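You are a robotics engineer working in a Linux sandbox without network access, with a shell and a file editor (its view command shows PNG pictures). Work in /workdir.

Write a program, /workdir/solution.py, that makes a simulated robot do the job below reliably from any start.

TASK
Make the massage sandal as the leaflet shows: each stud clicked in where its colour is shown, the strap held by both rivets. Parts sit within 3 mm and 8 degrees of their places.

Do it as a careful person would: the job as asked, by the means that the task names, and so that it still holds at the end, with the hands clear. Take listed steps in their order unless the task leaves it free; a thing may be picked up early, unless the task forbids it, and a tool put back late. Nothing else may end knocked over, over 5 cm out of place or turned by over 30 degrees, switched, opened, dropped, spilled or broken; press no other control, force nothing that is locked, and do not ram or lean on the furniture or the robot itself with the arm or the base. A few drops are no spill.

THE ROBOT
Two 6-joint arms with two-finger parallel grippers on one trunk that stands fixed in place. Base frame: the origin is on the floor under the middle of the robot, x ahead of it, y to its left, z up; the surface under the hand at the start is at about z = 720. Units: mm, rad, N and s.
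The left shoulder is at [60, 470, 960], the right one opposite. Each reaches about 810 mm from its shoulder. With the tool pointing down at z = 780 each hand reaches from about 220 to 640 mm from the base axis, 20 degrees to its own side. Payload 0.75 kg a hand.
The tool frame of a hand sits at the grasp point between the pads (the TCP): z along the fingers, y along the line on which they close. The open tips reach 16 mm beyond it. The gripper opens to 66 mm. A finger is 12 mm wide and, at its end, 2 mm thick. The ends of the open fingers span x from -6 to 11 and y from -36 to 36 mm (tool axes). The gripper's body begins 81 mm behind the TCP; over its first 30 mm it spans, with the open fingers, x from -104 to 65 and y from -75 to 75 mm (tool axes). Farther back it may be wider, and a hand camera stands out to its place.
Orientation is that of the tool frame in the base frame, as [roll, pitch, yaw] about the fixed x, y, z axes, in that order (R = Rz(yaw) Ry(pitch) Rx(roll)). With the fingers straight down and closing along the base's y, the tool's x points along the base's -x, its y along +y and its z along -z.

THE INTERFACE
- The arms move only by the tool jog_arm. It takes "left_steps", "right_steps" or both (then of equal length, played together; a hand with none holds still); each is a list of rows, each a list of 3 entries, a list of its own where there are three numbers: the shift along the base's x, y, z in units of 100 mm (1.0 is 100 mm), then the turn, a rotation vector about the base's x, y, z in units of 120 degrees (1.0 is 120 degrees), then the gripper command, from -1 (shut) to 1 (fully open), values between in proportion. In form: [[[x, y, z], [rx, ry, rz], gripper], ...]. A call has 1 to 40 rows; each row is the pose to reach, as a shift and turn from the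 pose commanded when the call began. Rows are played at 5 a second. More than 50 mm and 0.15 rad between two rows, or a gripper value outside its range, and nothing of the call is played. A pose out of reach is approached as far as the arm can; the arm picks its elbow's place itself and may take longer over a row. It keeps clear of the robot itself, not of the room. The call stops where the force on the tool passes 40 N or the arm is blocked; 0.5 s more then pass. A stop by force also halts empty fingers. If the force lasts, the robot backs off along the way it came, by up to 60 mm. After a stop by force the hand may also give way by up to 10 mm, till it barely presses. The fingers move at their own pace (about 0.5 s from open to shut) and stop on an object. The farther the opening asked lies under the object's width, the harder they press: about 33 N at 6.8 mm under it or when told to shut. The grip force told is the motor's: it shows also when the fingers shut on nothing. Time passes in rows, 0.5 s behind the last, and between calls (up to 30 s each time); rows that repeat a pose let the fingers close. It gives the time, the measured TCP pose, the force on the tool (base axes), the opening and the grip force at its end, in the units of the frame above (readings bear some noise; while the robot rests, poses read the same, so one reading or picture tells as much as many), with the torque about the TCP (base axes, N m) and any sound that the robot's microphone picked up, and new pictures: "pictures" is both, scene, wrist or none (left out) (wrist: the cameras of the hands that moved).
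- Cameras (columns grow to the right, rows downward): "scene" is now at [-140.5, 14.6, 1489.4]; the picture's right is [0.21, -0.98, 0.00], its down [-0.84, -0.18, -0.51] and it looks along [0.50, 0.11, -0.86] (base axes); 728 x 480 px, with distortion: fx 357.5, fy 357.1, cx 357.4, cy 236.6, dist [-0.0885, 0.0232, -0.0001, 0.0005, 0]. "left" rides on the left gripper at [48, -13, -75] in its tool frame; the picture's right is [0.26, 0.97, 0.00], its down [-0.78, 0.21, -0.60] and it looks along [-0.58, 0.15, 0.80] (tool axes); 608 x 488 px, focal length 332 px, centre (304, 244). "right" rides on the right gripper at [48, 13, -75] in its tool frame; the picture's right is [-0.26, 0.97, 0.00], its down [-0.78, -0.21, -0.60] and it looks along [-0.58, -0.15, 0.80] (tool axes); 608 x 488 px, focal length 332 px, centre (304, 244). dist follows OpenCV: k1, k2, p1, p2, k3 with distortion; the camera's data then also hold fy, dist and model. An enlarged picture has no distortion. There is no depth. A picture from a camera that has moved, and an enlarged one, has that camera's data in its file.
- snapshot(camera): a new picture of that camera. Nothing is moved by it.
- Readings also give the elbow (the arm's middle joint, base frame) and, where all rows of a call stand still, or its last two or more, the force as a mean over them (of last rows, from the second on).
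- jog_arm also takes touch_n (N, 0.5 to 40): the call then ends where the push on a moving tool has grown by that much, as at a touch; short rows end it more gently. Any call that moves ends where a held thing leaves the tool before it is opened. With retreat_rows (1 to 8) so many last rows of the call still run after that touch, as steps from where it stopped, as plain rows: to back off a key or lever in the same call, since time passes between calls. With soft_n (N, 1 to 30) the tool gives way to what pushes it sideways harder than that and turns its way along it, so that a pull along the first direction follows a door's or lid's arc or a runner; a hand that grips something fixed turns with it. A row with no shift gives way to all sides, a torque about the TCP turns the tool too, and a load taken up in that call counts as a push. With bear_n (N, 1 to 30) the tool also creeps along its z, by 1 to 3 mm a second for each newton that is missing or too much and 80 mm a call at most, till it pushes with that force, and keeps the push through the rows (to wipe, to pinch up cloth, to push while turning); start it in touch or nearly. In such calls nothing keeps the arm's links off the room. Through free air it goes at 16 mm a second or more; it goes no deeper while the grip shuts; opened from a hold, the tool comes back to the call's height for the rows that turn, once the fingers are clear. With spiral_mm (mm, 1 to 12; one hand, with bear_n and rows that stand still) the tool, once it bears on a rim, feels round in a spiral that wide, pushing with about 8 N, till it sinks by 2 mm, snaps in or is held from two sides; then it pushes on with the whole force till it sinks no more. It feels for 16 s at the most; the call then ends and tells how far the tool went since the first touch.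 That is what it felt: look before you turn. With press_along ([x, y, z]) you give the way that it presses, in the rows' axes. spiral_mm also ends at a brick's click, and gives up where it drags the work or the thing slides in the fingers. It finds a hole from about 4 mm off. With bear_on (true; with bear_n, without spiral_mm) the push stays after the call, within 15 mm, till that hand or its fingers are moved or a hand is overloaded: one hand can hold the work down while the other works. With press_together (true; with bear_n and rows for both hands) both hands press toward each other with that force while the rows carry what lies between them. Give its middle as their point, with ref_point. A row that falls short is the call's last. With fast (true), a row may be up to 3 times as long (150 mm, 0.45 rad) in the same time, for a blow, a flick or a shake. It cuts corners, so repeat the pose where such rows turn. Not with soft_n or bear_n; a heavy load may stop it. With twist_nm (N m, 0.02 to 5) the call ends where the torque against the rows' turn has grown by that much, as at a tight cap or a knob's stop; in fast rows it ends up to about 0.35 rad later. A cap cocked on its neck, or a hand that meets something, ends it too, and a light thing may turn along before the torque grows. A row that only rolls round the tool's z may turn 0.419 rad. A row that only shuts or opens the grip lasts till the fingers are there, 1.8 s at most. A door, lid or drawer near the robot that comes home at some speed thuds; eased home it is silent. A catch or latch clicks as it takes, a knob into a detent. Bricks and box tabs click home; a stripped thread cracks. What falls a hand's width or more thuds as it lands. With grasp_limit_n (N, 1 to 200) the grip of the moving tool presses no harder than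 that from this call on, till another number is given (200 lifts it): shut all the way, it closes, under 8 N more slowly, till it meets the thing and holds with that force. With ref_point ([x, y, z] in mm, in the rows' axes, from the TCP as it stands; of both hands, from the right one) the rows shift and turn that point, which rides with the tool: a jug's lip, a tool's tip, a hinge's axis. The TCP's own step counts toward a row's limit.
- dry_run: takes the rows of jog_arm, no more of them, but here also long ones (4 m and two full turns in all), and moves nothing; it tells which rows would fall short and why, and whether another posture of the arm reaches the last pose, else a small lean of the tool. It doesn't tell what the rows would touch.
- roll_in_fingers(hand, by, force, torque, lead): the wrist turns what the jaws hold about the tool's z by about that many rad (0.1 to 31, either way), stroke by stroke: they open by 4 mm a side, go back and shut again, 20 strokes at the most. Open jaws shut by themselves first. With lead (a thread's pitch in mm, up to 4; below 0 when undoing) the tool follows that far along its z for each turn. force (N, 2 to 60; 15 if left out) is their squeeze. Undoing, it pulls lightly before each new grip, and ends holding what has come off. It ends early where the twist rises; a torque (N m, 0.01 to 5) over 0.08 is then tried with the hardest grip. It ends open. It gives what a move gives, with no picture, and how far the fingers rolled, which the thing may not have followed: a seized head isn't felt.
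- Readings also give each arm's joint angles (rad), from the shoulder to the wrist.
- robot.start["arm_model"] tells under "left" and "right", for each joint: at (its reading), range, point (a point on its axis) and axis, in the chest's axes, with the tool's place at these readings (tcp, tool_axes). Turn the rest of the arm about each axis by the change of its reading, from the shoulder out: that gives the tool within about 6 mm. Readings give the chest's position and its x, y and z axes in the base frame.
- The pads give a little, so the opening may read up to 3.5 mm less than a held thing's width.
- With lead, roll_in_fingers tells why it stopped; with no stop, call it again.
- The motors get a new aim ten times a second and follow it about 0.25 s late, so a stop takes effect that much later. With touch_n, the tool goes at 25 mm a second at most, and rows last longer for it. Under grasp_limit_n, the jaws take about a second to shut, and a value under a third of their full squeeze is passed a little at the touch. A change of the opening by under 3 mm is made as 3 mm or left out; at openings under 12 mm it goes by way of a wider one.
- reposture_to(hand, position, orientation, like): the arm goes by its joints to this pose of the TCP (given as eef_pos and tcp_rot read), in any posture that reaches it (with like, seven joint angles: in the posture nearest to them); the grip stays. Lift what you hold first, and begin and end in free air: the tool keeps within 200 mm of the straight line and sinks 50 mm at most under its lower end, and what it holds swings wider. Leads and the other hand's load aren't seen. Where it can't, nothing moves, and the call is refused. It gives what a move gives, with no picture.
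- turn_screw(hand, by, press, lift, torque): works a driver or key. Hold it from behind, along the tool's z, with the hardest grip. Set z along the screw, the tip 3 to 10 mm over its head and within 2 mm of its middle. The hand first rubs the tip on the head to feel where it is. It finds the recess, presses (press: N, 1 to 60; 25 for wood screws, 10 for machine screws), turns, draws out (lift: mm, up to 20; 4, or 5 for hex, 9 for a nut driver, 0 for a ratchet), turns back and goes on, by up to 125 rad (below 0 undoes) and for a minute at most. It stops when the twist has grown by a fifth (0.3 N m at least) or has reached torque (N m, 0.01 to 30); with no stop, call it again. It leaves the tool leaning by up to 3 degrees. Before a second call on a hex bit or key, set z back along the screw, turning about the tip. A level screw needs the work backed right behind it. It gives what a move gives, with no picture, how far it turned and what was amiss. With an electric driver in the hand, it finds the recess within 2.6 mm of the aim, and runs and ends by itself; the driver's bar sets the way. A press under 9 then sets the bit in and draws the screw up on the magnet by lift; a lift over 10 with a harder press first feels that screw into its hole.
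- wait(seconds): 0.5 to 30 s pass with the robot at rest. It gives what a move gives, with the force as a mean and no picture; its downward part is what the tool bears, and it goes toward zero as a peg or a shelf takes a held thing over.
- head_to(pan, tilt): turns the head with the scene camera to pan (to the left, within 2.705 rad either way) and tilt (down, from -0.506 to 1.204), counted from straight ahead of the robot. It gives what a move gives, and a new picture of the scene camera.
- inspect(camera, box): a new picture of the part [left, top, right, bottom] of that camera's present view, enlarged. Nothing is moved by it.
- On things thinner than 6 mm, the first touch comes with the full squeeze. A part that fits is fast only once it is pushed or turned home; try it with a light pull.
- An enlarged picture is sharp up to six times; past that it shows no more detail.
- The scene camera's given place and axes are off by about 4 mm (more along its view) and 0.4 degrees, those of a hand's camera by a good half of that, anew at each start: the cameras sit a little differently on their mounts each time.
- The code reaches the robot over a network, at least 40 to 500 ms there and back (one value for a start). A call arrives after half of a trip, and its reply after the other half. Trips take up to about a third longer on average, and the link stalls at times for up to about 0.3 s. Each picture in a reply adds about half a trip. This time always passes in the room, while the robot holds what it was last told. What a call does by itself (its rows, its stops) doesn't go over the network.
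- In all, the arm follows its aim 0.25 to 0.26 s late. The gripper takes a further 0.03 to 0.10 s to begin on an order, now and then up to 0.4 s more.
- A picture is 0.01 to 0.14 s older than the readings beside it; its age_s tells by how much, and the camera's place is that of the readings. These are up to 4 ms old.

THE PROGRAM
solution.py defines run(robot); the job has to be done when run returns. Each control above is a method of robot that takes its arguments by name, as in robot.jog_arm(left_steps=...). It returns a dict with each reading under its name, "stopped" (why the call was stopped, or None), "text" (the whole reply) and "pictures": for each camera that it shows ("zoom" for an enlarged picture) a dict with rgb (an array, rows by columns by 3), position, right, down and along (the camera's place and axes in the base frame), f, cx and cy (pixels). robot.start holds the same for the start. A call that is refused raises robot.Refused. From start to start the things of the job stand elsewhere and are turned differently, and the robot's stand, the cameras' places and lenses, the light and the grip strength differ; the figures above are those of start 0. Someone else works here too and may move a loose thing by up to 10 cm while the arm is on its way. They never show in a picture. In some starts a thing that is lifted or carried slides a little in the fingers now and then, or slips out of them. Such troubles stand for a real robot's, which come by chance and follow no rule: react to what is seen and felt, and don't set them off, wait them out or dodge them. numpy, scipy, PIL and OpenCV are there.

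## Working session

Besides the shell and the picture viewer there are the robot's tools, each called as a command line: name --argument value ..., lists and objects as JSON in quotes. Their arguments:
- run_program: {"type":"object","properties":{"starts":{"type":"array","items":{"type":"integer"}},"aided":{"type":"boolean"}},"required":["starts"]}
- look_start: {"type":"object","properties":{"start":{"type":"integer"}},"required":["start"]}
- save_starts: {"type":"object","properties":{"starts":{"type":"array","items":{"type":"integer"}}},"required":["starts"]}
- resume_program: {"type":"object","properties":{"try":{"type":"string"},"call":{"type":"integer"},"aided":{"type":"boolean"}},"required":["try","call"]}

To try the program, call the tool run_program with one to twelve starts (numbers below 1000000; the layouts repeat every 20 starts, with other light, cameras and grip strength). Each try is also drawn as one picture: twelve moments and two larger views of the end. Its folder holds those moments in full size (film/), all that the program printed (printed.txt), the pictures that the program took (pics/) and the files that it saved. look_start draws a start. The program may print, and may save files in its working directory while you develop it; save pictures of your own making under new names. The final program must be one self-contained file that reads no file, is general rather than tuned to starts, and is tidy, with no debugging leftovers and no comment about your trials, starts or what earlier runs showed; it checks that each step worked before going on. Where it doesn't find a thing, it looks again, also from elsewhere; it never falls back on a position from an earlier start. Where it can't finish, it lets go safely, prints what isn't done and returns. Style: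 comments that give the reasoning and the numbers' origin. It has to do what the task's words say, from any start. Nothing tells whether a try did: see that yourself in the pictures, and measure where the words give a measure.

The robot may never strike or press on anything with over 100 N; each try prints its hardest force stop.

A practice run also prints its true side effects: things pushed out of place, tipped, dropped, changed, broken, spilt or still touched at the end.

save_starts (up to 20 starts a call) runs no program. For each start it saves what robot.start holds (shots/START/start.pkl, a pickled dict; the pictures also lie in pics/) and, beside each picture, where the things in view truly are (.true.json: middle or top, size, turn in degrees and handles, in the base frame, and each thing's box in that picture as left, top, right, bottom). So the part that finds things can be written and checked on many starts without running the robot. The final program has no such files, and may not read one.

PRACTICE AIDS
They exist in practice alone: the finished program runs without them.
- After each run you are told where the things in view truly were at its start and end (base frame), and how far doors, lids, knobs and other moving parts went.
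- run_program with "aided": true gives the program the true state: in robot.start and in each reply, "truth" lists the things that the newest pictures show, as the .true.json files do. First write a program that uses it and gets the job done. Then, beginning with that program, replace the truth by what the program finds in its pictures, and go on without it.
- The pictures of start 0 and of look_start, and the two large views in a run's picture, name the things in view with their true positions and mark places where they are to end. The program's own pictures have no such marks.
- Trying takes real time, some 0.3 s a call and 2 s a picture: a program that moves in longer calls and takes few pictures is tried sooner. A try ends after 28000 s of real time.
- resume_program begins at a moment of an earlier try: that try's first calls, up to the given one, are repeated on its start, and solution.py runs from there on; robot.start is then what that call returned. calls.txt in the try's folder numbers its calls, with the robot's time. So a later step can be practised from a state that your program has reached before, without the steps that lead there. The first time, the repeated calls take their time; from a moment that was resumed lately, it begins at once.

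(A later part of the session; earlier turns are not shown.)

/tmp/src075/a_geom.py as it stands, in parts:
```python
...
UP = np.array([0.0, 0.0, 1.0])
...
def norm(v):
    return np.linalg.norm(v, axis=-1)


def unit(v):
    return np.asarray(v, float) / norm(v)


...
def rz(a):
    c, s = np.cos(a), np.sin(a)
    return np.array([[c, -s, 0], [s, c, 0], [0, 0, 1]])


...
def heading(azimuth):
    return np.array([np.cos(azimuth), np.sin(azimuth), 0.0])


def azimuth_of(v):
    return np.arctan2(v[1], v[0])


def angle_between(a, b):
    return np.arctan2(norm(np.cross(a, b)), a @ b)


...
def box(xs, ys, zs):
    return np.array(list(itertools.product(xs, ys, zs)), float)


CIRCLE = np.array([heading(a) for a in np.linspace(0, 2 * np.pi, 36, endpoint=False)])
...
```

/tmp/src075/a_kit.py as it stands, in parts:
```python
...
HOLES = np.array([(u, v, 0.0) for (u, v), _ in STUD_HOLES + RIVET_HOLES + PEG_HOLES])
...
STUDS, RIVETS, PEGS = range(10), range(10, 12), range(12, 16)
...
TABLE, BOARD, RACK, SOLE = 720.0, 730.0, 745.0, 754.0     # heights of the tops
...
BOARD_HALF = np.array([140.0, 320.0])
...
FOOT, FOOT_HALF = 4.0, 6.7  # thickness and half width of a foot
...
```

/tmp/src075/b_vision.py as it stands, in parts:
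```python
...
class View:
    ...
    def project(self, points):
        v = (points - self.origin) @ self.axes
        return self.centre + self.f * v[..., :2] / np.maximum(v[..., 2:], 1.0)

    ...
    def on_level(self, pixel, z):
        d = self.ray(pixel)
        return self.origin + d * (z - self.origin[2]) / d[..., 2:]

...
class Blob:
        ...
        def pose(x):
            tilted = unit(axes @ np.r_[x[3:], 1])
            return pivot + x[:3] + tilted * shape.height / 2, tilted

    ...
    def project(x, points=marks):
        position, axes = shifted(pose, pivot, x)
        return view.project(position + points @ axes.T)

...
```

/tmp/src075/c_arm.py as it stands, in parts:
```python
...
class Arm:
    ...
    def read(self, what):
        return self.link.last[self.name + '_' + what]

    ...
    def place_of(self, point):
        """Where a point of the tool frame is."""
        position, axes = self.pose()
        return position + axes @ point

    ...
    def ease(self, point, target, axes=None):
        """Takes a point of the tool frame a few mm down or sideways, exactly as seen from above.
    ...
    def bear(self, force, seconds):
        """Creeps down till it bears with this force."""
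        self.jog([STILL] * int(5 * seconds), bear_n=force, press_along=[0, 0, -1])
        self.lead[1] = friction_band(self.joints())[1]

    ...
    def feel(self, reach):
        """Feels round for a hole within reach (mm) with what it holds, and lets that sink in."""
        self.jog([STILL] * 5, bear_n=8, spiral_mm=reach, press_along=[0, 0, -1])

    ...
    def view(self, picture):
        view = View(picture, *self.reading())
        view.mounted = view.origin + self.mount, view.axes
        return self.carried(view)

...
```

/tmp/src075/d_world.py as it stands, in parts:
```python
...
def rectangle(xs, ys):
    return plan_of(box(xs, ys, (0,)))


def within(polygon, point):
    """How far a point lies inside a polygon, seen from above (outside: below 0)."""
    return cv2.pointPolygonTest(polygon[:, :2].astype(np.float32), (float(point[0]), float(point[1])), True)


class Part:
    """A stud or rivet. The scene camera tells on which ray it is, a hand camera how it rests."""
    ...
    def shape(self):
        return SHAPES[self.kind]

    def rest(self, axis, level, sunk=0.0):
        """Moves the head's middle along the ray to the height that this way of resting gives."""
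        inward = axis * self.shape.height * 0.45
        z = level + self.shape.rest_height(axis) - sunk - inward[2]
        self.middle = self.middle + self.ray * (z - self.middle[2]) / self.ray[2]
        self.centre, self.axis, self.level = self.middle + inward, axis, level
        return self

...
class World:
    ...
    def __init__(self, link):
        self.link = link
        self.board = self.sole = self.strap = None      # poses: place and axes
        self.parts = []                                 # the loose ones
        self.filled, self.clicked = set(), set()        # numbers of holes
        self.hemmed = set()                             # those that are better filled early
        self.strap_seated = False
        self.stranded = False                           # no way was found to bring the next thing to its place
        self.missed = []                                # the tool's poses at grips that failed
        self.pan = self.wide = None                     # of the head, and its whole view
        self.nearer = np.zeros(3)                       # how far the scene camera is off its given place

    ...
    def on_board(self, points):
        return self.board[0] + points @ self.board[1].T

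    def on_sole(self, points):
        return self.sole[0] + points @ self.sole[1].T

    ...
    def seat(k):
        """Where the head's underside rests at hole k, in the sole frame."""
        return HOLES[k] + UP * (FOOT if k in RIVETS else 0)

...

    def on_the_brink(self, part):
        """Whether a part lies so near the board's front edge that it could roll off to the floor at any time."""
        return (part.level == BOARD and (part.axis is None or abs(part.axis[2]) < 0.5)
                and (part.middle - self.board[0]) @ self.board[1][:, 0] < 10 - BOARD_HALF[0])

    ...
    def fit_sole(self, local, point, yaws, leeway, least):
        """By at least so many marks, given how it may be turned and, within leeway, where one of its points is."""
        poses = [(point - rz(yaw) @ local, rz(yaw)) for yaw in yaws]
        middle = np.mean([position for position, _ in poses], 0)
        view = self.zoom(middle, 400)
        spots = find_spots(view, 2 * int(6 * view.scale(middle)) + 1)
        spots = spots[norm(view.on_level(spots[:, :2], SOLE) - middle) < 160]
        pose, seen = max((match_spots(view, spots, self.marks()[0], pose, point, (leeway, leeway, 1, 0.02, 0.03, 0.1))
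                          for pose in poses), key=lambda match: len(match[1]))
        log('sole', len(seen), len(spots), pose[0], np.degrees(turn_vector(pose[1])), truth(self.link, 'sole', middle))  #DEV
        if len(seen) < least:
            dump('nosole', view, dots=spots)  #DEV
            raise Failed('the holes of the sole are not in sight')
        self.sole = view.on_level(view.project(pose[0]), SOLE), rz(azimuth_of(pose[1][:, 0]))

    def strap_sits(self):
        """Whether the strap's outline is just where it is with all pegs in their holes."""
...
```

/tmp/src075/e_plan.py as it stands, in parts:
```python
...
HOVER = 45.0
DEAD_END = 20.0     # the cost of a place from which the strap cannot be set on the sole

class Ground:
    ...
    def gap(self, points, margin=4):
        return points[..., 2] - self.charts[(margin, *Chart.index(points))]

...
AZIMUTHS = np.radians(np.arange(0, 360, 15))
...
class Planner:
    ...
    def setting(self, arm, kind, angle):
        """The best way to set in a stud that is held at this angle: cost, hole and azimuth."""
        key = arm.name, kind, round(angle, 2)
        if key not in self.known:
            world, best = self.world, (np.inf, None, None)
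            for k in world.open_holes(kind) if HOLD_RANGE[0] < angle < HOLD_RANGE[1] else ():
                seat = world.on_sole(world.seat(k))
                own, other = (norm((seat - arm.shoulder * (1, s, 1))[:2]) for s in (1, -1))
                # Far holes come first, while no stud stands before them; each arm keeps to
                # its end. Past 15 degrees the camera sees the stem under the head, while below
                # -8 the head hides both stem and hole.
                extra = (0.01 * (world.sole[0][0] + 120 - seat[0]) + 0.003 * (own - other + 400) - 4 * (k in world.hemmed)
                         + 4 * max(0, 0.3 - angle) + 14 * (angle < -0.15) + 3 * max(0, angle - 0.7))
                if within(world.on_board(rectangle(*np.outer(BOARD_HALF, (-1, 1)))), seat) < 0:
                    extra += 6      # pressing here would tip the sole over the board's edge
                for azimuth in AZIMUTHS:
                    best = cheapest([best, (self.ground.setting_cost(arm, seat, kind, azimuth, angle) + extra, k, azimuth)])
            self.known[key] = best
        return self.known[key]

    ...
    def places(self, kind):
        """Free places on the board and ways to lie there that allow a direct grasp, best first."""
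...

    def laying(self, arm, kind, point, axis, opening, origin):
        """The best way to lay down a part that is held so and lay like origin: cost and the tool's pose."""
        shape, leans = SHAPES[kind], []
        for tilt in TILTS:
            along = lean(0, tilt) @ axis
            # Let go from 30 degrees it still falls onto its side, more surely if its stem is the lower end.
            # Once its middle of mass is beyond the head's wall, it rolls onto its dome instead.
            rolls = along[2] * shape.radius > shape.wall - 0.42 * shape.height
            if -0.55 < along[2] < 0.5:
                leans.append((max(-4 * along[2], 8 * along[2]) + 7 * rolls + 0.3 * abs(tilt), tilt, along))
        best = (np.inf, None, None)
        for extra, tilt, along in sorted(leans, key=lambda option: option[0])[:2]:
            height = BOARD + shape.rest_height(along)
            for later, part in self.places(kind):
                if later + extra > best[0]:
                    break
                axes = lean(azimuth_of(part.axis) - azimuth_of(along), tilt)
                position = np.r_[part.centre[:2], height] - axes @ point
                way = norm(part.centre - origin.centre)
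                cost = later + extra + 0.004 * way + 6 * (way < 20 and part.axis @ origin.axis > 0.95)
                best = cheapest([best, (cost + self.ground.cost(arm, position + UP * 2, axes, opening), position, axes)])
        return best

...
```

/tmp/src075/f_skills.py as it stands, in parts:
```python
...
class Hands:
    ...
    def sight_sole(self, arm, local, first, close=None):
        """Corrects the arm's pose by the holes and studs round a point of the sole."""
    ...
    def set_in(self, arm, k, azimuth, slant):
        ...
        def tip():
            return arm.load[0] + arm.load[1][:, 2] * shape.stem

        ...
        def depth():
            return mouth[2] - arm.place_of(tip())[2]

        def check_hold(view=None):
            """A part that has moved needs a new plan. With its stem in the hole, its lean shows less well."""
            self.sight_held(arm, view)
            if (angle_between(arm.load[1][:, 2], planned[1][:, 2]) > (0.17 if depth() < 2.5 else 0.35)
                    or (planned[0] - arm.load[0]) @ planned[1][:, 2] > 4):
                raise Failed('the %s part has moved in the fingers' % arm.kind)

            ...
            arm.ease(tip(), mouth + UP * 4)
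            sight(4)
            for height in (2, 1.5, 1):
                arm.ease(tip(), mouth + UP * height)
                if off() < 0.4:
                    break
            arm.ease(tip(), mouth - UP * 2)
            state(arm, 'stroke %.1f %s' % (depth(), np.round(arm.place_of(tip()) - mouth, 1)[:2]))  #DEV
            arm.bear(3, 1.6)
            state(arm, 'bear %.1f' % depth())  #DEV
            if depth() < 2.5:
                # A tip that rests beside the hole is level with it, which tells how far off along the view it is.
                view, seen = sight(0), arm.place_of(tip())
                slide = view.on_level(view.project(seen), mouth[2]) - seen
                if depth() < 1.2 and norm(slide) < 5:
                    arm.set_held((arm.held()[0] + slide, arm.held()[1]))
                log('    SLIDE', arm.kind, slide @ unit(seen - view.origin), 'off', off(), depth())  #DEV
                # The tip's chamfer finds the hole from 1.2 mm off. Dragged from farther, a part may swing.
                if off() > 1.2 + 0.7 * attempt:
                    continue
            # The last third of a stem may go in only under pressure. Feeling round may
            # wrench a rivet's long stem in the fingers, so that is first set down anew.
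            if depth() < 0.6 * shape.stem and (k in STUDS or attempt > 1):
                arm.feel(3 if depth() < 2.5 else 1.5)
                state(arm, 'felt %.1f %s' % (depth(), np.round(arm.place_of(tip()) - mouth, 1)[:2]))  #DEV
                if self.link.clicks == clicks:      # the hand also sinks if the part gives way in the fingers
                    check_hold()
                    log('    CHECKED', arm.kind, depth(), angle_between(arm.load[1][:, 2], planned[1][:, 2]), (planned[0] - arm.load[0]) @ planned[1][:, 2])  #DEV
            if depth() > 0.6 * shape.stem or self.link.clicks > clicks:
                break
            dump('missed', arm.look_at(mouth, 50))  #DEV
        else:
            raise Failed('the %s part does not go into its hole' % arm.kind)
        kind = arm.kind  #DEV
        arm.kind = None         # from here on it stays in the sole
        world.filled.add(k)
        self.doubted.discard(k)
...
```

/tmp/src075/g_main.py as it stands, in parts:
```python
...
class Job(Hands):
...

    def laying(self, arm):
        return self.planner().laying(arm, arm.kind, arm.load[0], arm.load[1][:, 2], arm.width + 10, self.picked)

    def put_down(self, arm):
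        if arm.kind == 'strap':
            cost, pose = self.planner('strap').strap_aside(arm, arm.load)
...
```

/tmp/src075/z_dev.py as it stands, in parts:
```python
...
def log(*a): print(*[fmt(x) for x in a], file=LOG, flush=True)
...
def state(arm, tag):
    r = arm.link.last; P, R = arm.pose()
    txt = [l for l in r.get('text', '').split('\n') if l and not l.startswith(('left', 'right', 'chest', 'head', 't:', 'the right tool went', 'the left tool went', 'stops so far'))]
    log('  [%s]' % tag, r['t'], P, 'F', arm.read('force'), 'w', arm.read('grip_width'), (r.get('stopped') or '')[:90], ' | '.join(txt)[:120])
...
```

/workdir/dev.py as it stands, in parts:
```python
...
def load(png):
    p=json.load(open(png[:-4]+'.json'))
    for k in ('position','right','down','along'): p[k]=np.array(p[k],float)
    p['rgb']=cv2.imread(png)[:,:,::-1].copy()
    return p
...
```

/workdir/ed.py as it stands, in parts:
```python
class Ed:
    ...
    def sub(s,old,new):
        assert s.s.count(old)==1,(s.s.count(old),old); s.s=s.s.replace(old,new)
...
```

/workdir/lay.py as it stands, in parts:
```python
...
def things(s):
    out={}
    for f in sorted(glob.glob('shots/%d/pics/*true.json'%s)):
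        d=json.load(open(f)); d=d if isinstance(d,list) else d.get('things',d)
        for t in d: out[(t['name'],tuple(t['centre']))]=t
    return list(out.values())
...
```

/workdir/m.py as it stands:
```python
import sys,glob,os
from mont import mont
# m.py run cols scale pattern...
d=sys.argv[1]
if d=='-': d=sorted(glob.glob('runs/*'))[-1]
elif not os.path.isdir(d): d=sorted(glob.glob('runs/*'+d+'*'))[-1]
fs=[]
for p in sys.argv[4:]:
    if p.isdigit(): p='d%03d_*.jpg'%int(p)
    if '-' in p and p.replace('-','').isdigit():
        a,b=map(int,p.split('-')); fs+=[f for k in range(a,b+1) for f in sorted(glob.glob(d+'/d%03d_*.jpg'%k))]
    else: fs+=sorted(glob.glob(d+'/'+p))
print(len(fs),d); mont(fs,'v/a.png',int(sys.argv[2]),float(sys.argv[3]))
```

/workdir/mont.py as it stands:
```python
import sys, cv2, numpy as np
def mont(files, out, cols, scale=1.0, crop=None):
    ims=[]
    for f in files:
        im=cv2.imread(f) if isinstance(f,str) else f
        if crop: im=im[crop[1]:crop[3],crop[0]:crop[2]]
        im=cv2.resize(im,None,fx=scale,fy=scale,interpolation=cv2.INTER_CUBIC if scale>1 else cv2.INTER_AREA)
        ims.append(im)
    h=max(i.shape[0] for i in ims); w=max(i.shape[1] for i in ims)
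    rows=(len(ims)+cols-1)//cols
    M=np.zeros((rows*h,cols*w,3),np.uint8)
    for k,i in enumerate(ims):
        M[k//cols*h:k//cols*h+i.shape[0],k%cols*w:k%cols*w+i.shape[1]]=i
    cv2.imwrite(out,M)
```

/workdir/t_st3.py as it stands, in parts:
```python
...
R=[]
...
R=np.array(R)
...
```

View /workdir/runs/075_start5033/film.png

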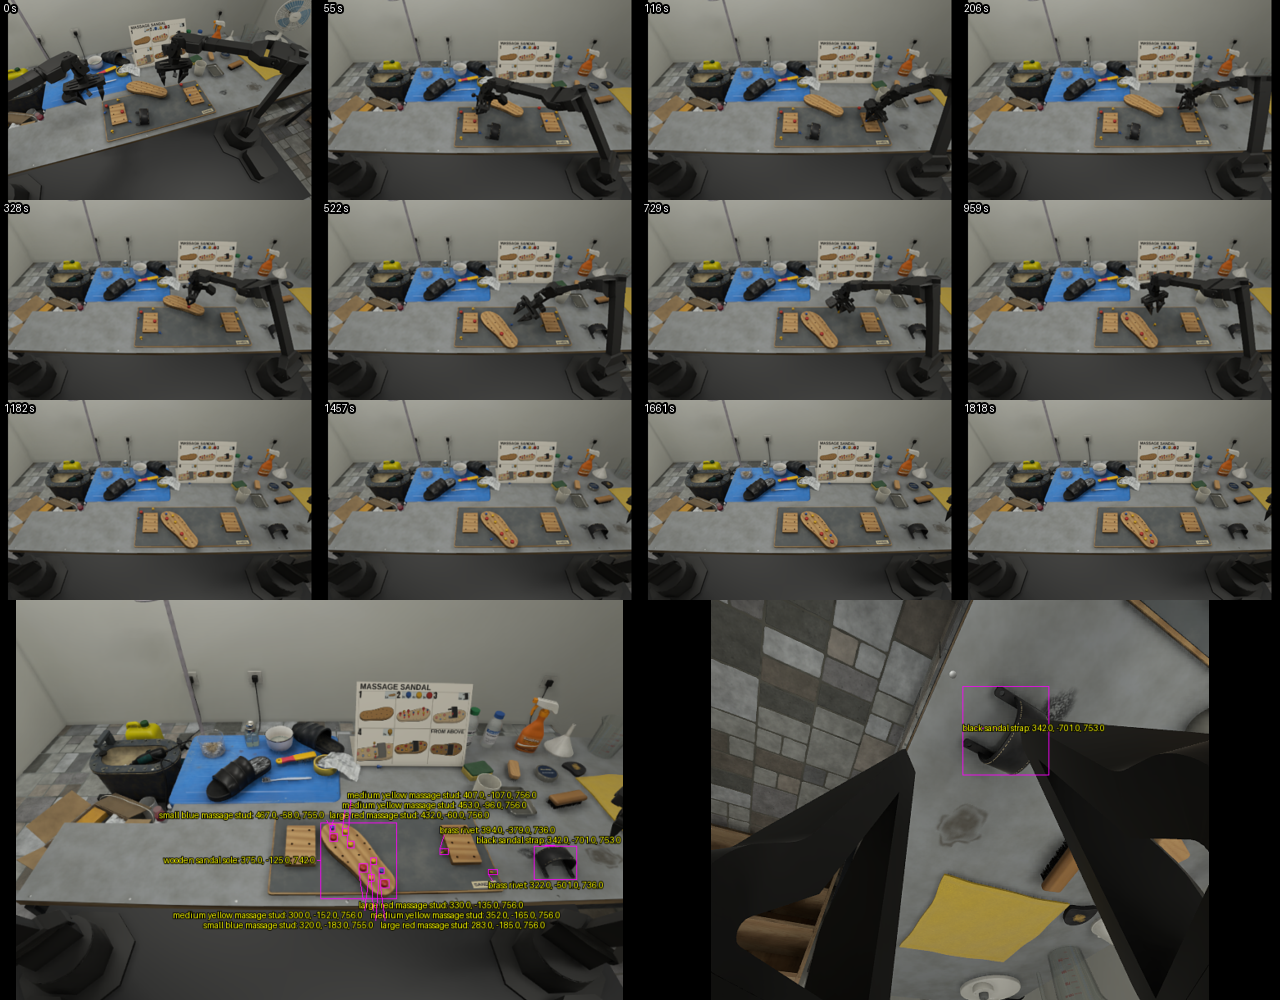

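```bash
cd /workdir && python3 m.py runs/075_start5033 3 0.9 21 24 25 26 27 28 && echo ok
```

```text
6 runs/075_start5033
ok
```

View /workdir/v/a.png

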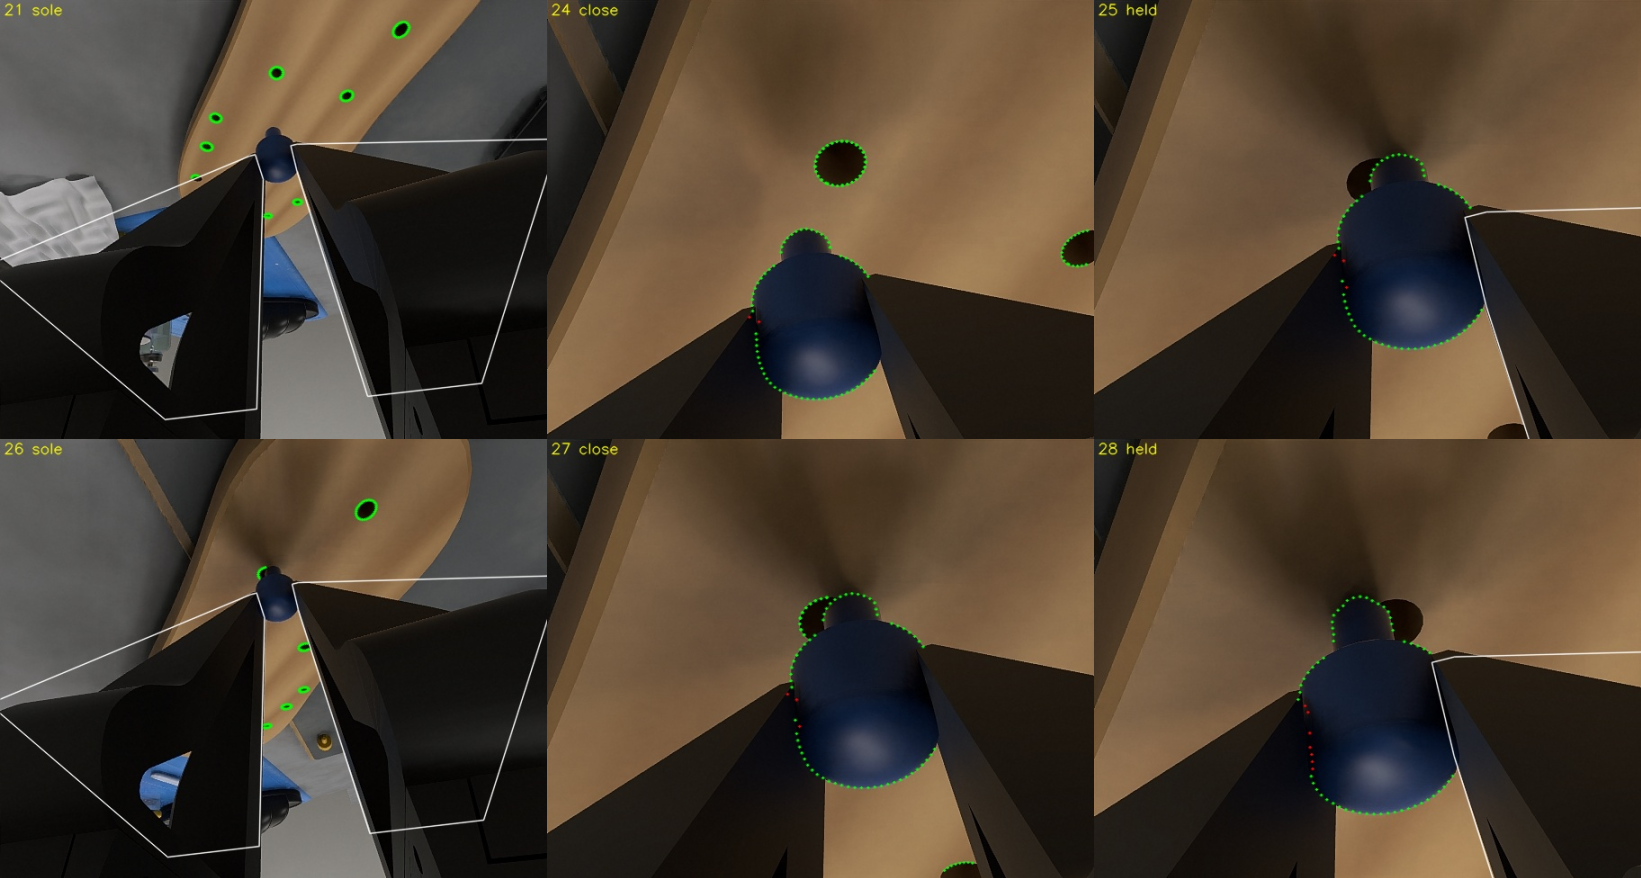

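```bash
cd /workdir && cat > rv2.py <<'EOF'
import glob,re,sys,numpy as np,collections
rows=collections.defaultdict(list)
for f in sorted(glob.glob('runs/%s*_start*/log.txt'%(sys.argv[1] if len(sys.argv)>1 else '0[5-9]'))):
    txt=open(f).read()
    for seg in txt.split('--- step at call ')[1:]:
        m=re.search(r'USE (\w+)',seg)
        if not m: continue
        for a,off,F,b in re.findall(r'\[stroke ([-\d.]+) \[([^\]]*)\]\][^\n]*F \[([^\]]*)\][^\n]*\n\s*\[bear ([-\d.]+)',seg):
            rows[m.group(1)].append((float(a),float(b),np.linalg.norm([float(x) for x in off.split()]),float(F.split(',')[2])))
for k,r in rows.items():
    r=np.array(r); print(k,len(r))
    lim=(2.5,7.8) if k=='brass' else (2.5,5.4)
    for name,sel in (('out',r[:,1]<lim[0]),('half',(r[:,1]>=lim[0])&(r[:,1]<lim[1])),('in',r[:,1]>=lim[1])):
        if sel.any(): print('  ',name,sel.sum(),'stroke',np.percentile(r[sel,0],[5,25,50,75,95]).round(1),'off',np.percentile(r[sel,2],[25,50,75]).round(1),'Fz',np.percentile(r[sel,3],[25,50,75]).round(1),'bear',np.percentile(r[sel,1],[5,50,95]).round(1))
EOF
python3 rv2.py
```

```text
yellow 271
   out 98 stroke [-1.  -0.7  0.   0.9  1.4] off [0.7 1.  1.6] Fz [2.7 3.6 4.8] bear [-1.   0.5  1.7]
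   half 2 stroke [0.6 0.8 1.2 1.5 1.7] off [0.9 1.1 1.4] Fz [1.3 1.6 2. ] bear [3.1 3.9 4.7]
   in 171 stroke [0.8 1.2 1.6 2.1 3. ] off [0.3 0.4 0.6] Fz [1.3 1.9 2.4] bear [7.3 7.9 8.6]
red 175
   out 44 stroke [-0.8 -0.3  0.4  0.9  1.5] off [0.9 1.2 1.7] Fz [2.  2.8 4. ] bear [-0.8  0.6  1.8]
   half 3 stroke [0.6 0.9 1.3 1.4 1.4] off [0.8 1.  1.1] Fz [1.  1.3 1.5] bear [3.2 3.3 4.8]
   in 128 stroke [0.7 1.2 1.5 2.1 2.8] off [0.3 0.4 0.7] Fz [1.3 1.7 2. ] bear [7.1 8.  8.9]
blue 217
   out 96 stroke [-1.2 -0.6 -0.2  0.9  1.5] off [0.6 0.9 1.3] Fz [2.6 4.2 5.2] bear [-1.1 -0.1  1.8]
   half 1 stroke [2.1 2.1 2.1 2.1 2.1] off [1.1 1.1 1.1] Fz [3.4 3.4 3.4] bear [4.2 4.2 4.2]
   in 120 stroke [0.7 1.2 1.7 2.4 2.9] off [0.3 0.5 0.7] Fz [1.3 1.9 2.5] bear [7.2 8.  9. ]
brass 188
   out 54 stroke [-2.6 -1.5 -1.  -0.5  1.2] off [0.8 1.2 1.6] Fz [3.  4.8 6. ] bear [-2.5 -1.   1.5]
   half 49 stroke [0.2 1.2 1.7 2.4 3.4] off [0.5 0.7 1. ] Fz [1.1 1.6 2. ] bear [3.3 4.4 6.3]
   in 85 stroke [0.3 1.3 2.  2.4 3.3] off [0.4 0.6 0.9] Fz [1.1 1.5 2. ] bear [ 9.5 11.4 12.1]
```

```bash
cd /workdir && cat > /tmp/e1.py <<'EOF'
from ed import Ed
with Ed('src/f_skills.py') as e:
    e.sub('''            arm.bear(3, 1.6)
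            state(arm, 'bear %.1f' % depth())  #DEV
            if depth() < 2.5:
''','''            # Bearing down, the hand drifts outward by a millimetre. So a rivet is eased through its lug as well.
            for deep in (FOOT - 1, FOOT + 2.5) if k in RIVETS and depth() > 0.2 else ():
                arm.ease(tip(), mouth - UP * deep)
                state(arm, 'through %.1f %s' % (depth(), np.round(arm.place_of(tip()) - mouth, 1)[:2]))  #DEV
            arm.bear(3, 1.6)
            state(arm, 'bear %.1f' % depth())  #DEV
            if k in RIVETS and 2.5 < depth() < 0.6 * shape.stem:
                arm.ease(tip(), mouth + unit((arm.shoulder - mouth) * (1, 1, 0)) - UP * (depth() + 1.5))
                arm.bear(3, 1.6)
                state(arm, 'nudged %.1f' % depth())  #DEV
            if depth() < 2.5:
''')
    e.sub('''            if depth() < 0.6 * shape.stem and (k in STUDS or attempt > 1):
                arm.feel(3 if depth() < 2.5 else 1.5)
                state(arm, 'felt %.1f %s' % (depth(), np.round(arm.place_of(tip()) - mouth, 1)[:2]))  #DEV
                if self.link.clicks == clicks:      # the hand also sinks if the part gives way in the fingers
                    check_hold()
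                    log('    CHECKED', arm.kind, depth(), angle_between(arm.load[1][:, 2], planned[1][:, 2]), (planned[0] - arm.load[0]) @ planned[1][:, 2])  #DEV
''','''            feeling = depth() < 0.6 * shape.stem and (k in STUDS or attempt > 1)
            if feeling:
                arm.feel(3 if depth() < 2.5 else 1.5)
                state(arm, 'felt %.1f %s' % (depth(), np.round(arm.place_of(tip()) - mouth, 1)[:2]))  #DEV
            # The hand also sinks if the part gives way in the fingers, or the sole under it.
            if (feeling or world.rocks(k)) and self.link.clicks == clicks:
                check_hold()
                self.sight_sole(arm, world.seat(k), False)
                log('    CHECKED', arm.kind, depth(), off(), angle_between(arm.load[1][:, 2], planned[1][:, 2]), (planned[0] - arm.load[0]) @ planned[1][:, 2])  #DEV
''')
with Ed('src/d_world.py') as e:
    e.sub('''        self.strap_seated = False
''','''        self.strap_seated = self.sole_tipped = False
''')
    e.sub('''    def on_the_brink(self, part):''','''    def overhangs(self, k):
        """Whether hole k is beyond the board's edge."""
        return within(self.on_board(rectangle(*np.outer(BOARD_HALF, (-1, 1)))), self.on_sole(HOLES[k])) < 0

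    def rocks(self, k):
        """Whether a push at hole k may tip the sole over the board's edge, or back."""
        return self.sole_tipped or self.overhangs(k)

    def on_the_brink(self, part):''')
    e.sub('''        self.sole = view.on_level(view.project(pose[0]), SOLE), rz(azimuth_of(pose[1][:, 0]))
''','''        self.sole = view.on_level(view.project(pose[0]), SOLE), rz(azimuth_of(pose[1][:, 0]))
        self.sole_tipped = angle_between(pose[1][:, 2], UP) > 0.035     # a level one seems to lean by up to 0.02
''')
with Ed('src/e_plan.py') as e:
    e.sub('''                if within(world.on_board(rectangle(*np.outer(BOARD_HALF, (-1, 1)))), seat) < 0:
                    extra += 6      # pressing here would tip the sole over the board's edge
''','''                extra += 6 * world.overhangs(k)     # pressing there would tip the sole
''')
    e.sub('''DEAD_END = 20.0     # the cost of a place from which the strap cannot be set on the sole''',
          '''DEAD_END = 20.0     # the cost of a place from which a thing cannot be set on the sole''')
    e.sub('''    def laying(self, arm, kind, point, axis, opening, origin):
        """The best way to lay down a part that is held so and lay like origin: cost and the tool's pose."""
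''','''    def any_places(self, kind):
        """The same while no hole for it can be reached: all that are well clear of other things."""
        spots = self.world.on_board(box((0, -40, 40), np.arange(-160, 161, 40), (BOARD,)))
        return [(DEAD_END, Part(kind, spot, -UP, BOARD).rest(heading(azimuth), BOARD))
                for spot in spots if self.ground.gap(spot + CIRCLE * 25).min() > -1 for azimuth in AZIMUTHS[::2]]

    def laying(self, arm, kind, point, axis, opening, origin, anywhere=False):
        """The best way to lay down a part that is held so and lay like origin: cost and the tool's pose."""
''')
    e.sub('''            for later, part in self.places(kind):
''','''            for later, part in self.any_places(kind) if anywhere else self.places(kind):
''')
with Ed('src/g_main.py') as e:
    e.sub('''    def laying(self, arm):
        return self.planner().laying(arm, arm.kind, arm.load[0], arm.load[1][:, 2], arm.width + 10, self.picked)
''','''    def laying(self, arm):
        planner, hold = self.planner(), (arm, arm.kind, arm.load[0], arm.load[1][:, 2], arm.width + 10, self.picked)
        best = planner.laying(*hold)
        return best if best[0] < np.inf else planner.laying(*hold, anywhere=True)
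''')
EOF
PYTHONPATH=. python3 /tmp/e1.py; grep -h "^sole [0-9]" runs/07[05]_start*/log.txt | python3 -c "
import sys,re,numpy as np
r=[]
for l in sys.stdin:
    m=re.findall(r'\[([^\]]*)\]',l); v=np.radians([float(x) for x in m[1].split(',')])
    from scipy.spatial.transform import Rotation as R
    r.append((np.arccos(R.from_rotvec(v).as_matrix()[2,2]), int(l.rstrip()[:-1].split(',')[-1]) if len(m)>2 else -1))
r=np.array(r); print(np.percentile(r[r[:,1]==0,0],[50,90,99,100]), (r[:,1]>1).sum(), r[r[:,1]>1][:20].round(3).tolist())"; cat rs.sh
```

```text
[nan nan nan nan] 16 [[0.031, 2.0], [0.073, 4.0], [0.021, 2.0], [0.015, 2.0], [0.093, 6.0], [0.094, 6.0], [0.096, 6.0], [0.078, 4.0], [0.076, 4.0], [0.027, 2.0], [0.027, 2.0], [0.095, 6.0], [0.094, 6.0], [0.101, 6.0], [0.101, 6.0], [0.021, 2.0]]
#!/bin/bash
# usage: rs.sh run call steps [extra.py]  -> dev build that resumes from that checkpoint
cd /workdir; d=$(ls -d runs/*$1* | tail -1)
echo "RESUME = '$(base64 -w0 $d/ck$2.pkl)'
MOST_STEPS = $3" > exp/_r.py; ./mk.sh exp/_r.py $4; echo $d<string>:7: RuntimeWarning: invalid value encountered in arccos
```

```bash
cd /workdir && grep -h "^sole [0-9]" runs/07[05]_start*/log.txt | python3 -c "
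import sys,re,numpy as np
r=[]
for l in sys.stdin:
    m=re.findall(r'\[([^\]]*)\]',l); v=np.radians([float(x) for x in m[1].split(',')])
    from scipy.spatial.transform import Rotation as R
    r.append((np.arccos(min(1,R.from_rotvec(v).as_matrix()[2,2])), int(l.rstrip()[:-1].split(',')[-1]) if len(m)>2 else -1))
r=np.array(r); print(np.percentile(r[r[:,1]==0,0],[50,90,99,100]))"; cat src/z_dev.py; cat exp/full.py; cat mk.sh final.sh
```

```text
[0.00395113 0.01151936 0.01986572 0.02235022]


# ---- development only
import pickle, time, json, traceback
LOG = open('log.txt', 'w')
JLOG = open('joints.txt', 'w')
def fmt(x):
    if isinstance(x, np.ndarray): return np.round(x.astype(float), 1 if np.abs(x).max(initial=0) > 3 else 2).tolist()
    if isinstance(x, (float, np.floating)): return round(float(x), 2)
    return x
def log(*a): print(*[fmt(x) for x in a], file=LOG, flush=True)
COUNT = [0]
def dump(tag, view, hulls=(), dots=()):
    COUNT[0] += 1
    im = np.ascontiguousarray(view.rgb[..., ::-1].clip(0, 255).astype(np.uint8))
    for p in hulls:
        if view.depth(p).min() > 5: cv2.polylines(im, [np.int32(Hull(view, p).corners * 16)], True, (255, 255, 255), 1, cv2.LINE_AA, 4)
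    for d in dots: cv2.circle(im, tuple(np.int32(np.array(d[:2]) * 16).tolist()), int(16 * (d[2] if len(d) > 2 else 1.5)), (255, 0, 255), 1, cv2.LINE_AA, 4)
    for es, gs in getattr(view, 'traced', {}).values():
        for e, g in zip(es, gs): cv2.circle(im, tuple(np.int32(e * 16).tolist()), 16, (0, 255, 0) if g else (0, 0, 255), -1, cv2.LINE_AA, 4)
    cv2.putText(im, '%d %s' % (COUNT[0], tag), (4, 16), 0, .55, (0, 255, 255), 1, cv2.LINE_AA)
    cv2.imwrite('d%03d_%s.jpg' % (COUNT[0], tag.split()[0]), im); log('    d%d' % COUNT[0], tag)
def state(arm, tag):
    r = arm.link.last; P, R = arm.pose()
    txt = [l for l in r.get('text', '').split('\n') if l and not l.startswith(('left', 'right', 'chest', 'head', 't:', 'the right tool went', 'the left tool went', 'stops so far'))]
    log('  [%s]' % tag, r['t'], P, 'F', arm.read('force'), 'w', arm.read('grip_width'), (r.get('stopped') or '')[:90], ' | '.join(txt)[:120])
def truth(link, name, near):
    T = [t for t in link.last.get('truth', []) if name in t['name']]
    if T:
        t = min(T, key=lambda t: norm(np.array(t['centre']) - near)); return t['centre'], t['yaw'], t['tilt']
def freeze(x):
    if isinstance(x, (Link, Arm)) and freeze.depth > 0: return ('REF', getattr(x, 'name', 'link'))
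    if isinstance(x, View): return ('OBJ', 'View', {k: v for k, v in x.__dict__.items() if k in ('f', 'centre', 'size', 'origin', 'axes')})
    if type(x).__module__ == Part.__module__ and hasattr(x, '__dict__'):
        freeze.depth += 1; d = {k: freeze(v) for k, v in x.__dict__.items()}; freeze.depth -= 1
        return ('OBJ', type(x).__name__, d)
    return [freeze(v) for v in x] if isinstance(x, list) else x
freeze.depth = 0
def thaw(x, refs):
    if isinstance(x, tuple) and len(x) and isinstance(x[0], str) and x[0] == 'REF': return refs[x[1]]
    if isinstance(x, tuple) and len(x) and isinstance(x[0], str) and x[0] == 'OBJ':
        o = object.__new__(globals()[x[1]]); o.__dict__.update({k: thaw(v, refs) for k, v in x[2].items()}); return o
    return [thaw(v, refs) for v in x] if isinstance(x, list) else x
CALLS = [0]
def checkpoint(job):
    last = {k: v for k, v in job.link.last.items() if k not in ('pictures', 'truth')}; last['gains'] = job.link.gains
    pickle.dump((CALLS[0], last, job.link.clicks, freeze(job), [freeze(a) for a in job.arms]), open('ck%d.pkl' % CALLS[0], 'wb'))
    log('--- step at call', CALLS[0], 't', job.link.last['t'], 'cpu', time.process_time())
RESUME = None
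def restored(robot):
    import base64
    CALLS[0], last, clicks, j, arms = pickle.loads(base64.b64decode(RESUME))
    robot.start = {'pictures': {}, **last, **robot.start}
    job = Job(robot); job.link.clicks = clicks; job.link.gains = last.get('gains') or {c: np.float32([1.03, 1, 0.99]) for c in ('scene', 'left', 'right')}
    refs = {'link': job.link, **{a.name: a for a in job.arms}}
    for a, f in zip(job.arms, arms): a.__dict__.update(thaw(f, refs).__dict__)
    old = thaw(j, refs).__dict__; job.world.__dict__.update(old.pop('world').__dict__); job.__dict__.update(old)
    parts, job.world.parts = job.world.parts, []
    for p in parts:
        q = Part(p.kind, p.middle, p.ray, p.level); q.__dict__.update(p.__dict__); job.world.parts.append(q)
    return job

def run(robot):
    job = restored(robot) if RESUME else Job(robot)
    try: job.work()
    except Exception: log('CRASH', traceback.format_exc())
MOST_STEPS = 60
#!/bin/bash
# usage: mk.sh extra.py ...   (dev build)
cd /workdir; cat $(ls src/[a-m]_*.py) src/z_dev.py "$@" > solution.py; python3 -m py_compile solution.py
#!/bin/bash
cd /workdir; cat $(ls src/[a-m]_*.py) | grep -v '#DEV' > ${1:-solution.py}; python3 -m py_compile ${1:-solution.py}; wc -l ${1:-solution.py}
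```

```bash
cd /workdir && sed -i "s/UP) > 0.035     # a level one seems to lean by up to 0.02/UP) > 0.025     # a level one seems to lean by up to 0.02/" src/d_world.py && ./rs.sh 075_start5018 890 9
```

```text
runs/075_start5018
```

resume_program --try "075_start5018" --call 890 --aided true

```text
start 5018: the program ran to its end; ended at 2570 s after 277 calls; force stops 1, the hardest at 40 N; side effects: none; picture: runs/076_start5018/film.png
truly, at the start (base frame, mm): wooden sandal sole middle [530.0, 36.0, 742.0], turned -91.0 degrees; black sandal strap middle [294.0, -21.0, 758.0], turned 97.0 degrees; large red massage stud middle [444.0, 193.0, 741.0], turned -129.0 degrees; medium yellow massage stud middle [315.0, 297.0, 738.0], turned -99.0 degrees; small blue massage stud middle [424.0, -175.0, 746.0], turned -90.0 degrees; large red massage stud middle [552.0, -172.0, 741.0], turned 127.0 degrees; medium yellow massage stud middle [505.0, 249.0, 738.0], turned 14.0 degrees; small blue massage stud middle [311.0, 198.0, 736.0], turned -93.0 degrees; medium yellow massage stud middle [522.0, -268.0, 738.0], turned -7.0 degrees; large red massage stud middle [475.0, 326.0, 741.0], turned -134.0 degrees; medium yellow massage stud middle [424.0, -225.0, 746.0], turned -90.0 degrees; small blue massage stud middle [420.0, 295.0, 746.0], turned -90.0 degrees; brass rivet middle [394.0, -150.0, 736.0], turned -63.0 degrees; brass rivet middle [328.0, -200.0, 736.0], turned 27.0 degrees; grey work board middle [412.0, 35.0, 732.0], turned -90.0 degrees; pale blue toothbrush middle [715.0, 341.0, 727.0], turned 95.0 degrees
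truly, at the end (base frame, mm): wooden sandal sole middle [364.0, 107.0, 742.0], turned -33.0 degrees; black sandal strap middle [384.0, 92.0, 780.0], turned -33.0 degrees; large red massage stud middle [337.0, 144.0, 756.0], turned -96.0 degrees; medium yellow massage stud middle [394.0, 85.0, 756.0], turned 86.0 degrees; small blue massage stud middle [361.0, 106.0, 755.0], turned -107.0 degrees; large red massage stud middle [447.0, 82.0, 756.0], turned 77.0 degrees; medium yellow massage stud middle [309.0, 165.0, 756.0], turned 84.0 degrees; small blue massage stud middle [289.0, 134.0, 755.0], turned 13.0 degrees; medium yellow massage stud middle [422.0, 48.0, 756.0], turned -78.0 degrees; large red massage stud middle [272.0, 168.0, 756.0], turned 141.0 degrees; medium yellow massage stud middle [318.0, 112.0, 756.0], turned -94.0 degrees; small blue massage stud middle [463.0, 50.0, 755.0], turned -157.0 degrees; brass rivet middle [338.0, 75.0, 756.0], turned 150.0 degrees; brass rivet middle [381.0, 140.0, 756.0], turned 56.0 degrees; horsehair polish brush middle [600.0, -630.0, 738.0], turned -78.0 degrees
Done: ten studs and both rivets have clicked in.
```

```bash
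cd /workdir && python3 sm.py 076_start5018 | cut -c1-900; grep -h "stroke\|through\|\[bear\|nudged\|felt\|CHECKED\|^SET" runs/076_start5018/log.txt | cut -c1-170
```

```text
== runs/076_start5018
@890 lay | @907 strap l | @949 r br(383,-46,736) a90 lay | @975 l br(388,-88,736) a50 SET10 | @1020 r br(391,-147,736) a-70 w23 STOPPED stopped in row 2 (right hand): the held thing left the tool; t lay | @1043 r br(397,-92,736) a-90 lay | @1070 l br(390,-88,736) a50 SET11 silent try1 | @1137 PRESSED 11 True 0 ([338.0, 75.0, 756.0], 150.0, 0) | @1160 END []
  [stroke [-0.7 -0.8 -0.9 -1. ]] 2048.0 [389.2, 85.4, 811.4] F [-5.5, 5.7, 1.5] w 47.7  
  [bear [-5.4 -5.4 -5.6 -5.7]] 2050.5 [389.7, 85.0, 806.7] F [-2.4, 2.4, 4.2] w 47.7  
  [stroke 1.4 [-0.8 -0.5]] 2219.2 [375.4, 150.6, 786.9] F [-1.4, 0.7, 2.1] w 10.7  
  [through 3.2 [0.5 0.1]] 2221.1 [376.4, 151.2, 785.1] F [-0.2, 0.6, 2.2] w 10.7  
  [through 4.7 [-0.5 -0.1]] 2223.1 [375.4, 151.1, 783.6] F [-1.8, 0.2, 1.6] w 10.7  
  [bear 11.8] 2225.6 [374.7, 151.5, 776.5] F [-2.6, 1.3, 5.8] w 10.7  
SET brass 10 True attempt 0 ([381.0, 141.0, 756.0], 56.0, 0)
  [stroke -2.1 [ 1.6 -2.5]] 2466.1 [337.0, 81.2, 790.9] F [-0.2, 2.8, 6.1] w 10.7  
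  [bear -2.1] 2468.6 [337.0, 81.2, 790.9] F [-0.4, 1.3, 4.7] w 10.7  
  [stroke 2.3 [0.1 0.5]] 2488.7 [333.8, 87.8, 788.4] F [-0.3, 0.6, 1.3] w 10.7  
  [through 3.1 [ 0.6 -0.2]] 2490.7 [334.2, 87.4, 787.5] F [-0.1, 0.5, 1.5] w 10.7  
  [through 6.0 [0.1 0.3]] 2492.6 [333.8, 87.8, 784.7] F [-0.4, -1.7, 0.6] w 10.7  
  [bear 12.3] 2495.1 [333.4, 87.7, 778.3] F [-1.9, 1.1, 9.4] w 10.7  
SET brass 11 False attempt 1 ([338.0, 76.0, 758.0], 149.0, 0)
```

```bash
cd /workdir && ./mk.sh exp/full.py && rm -rf /tmp/src077 && cp -r src /tmp/src077
```

```text
(no output)
```

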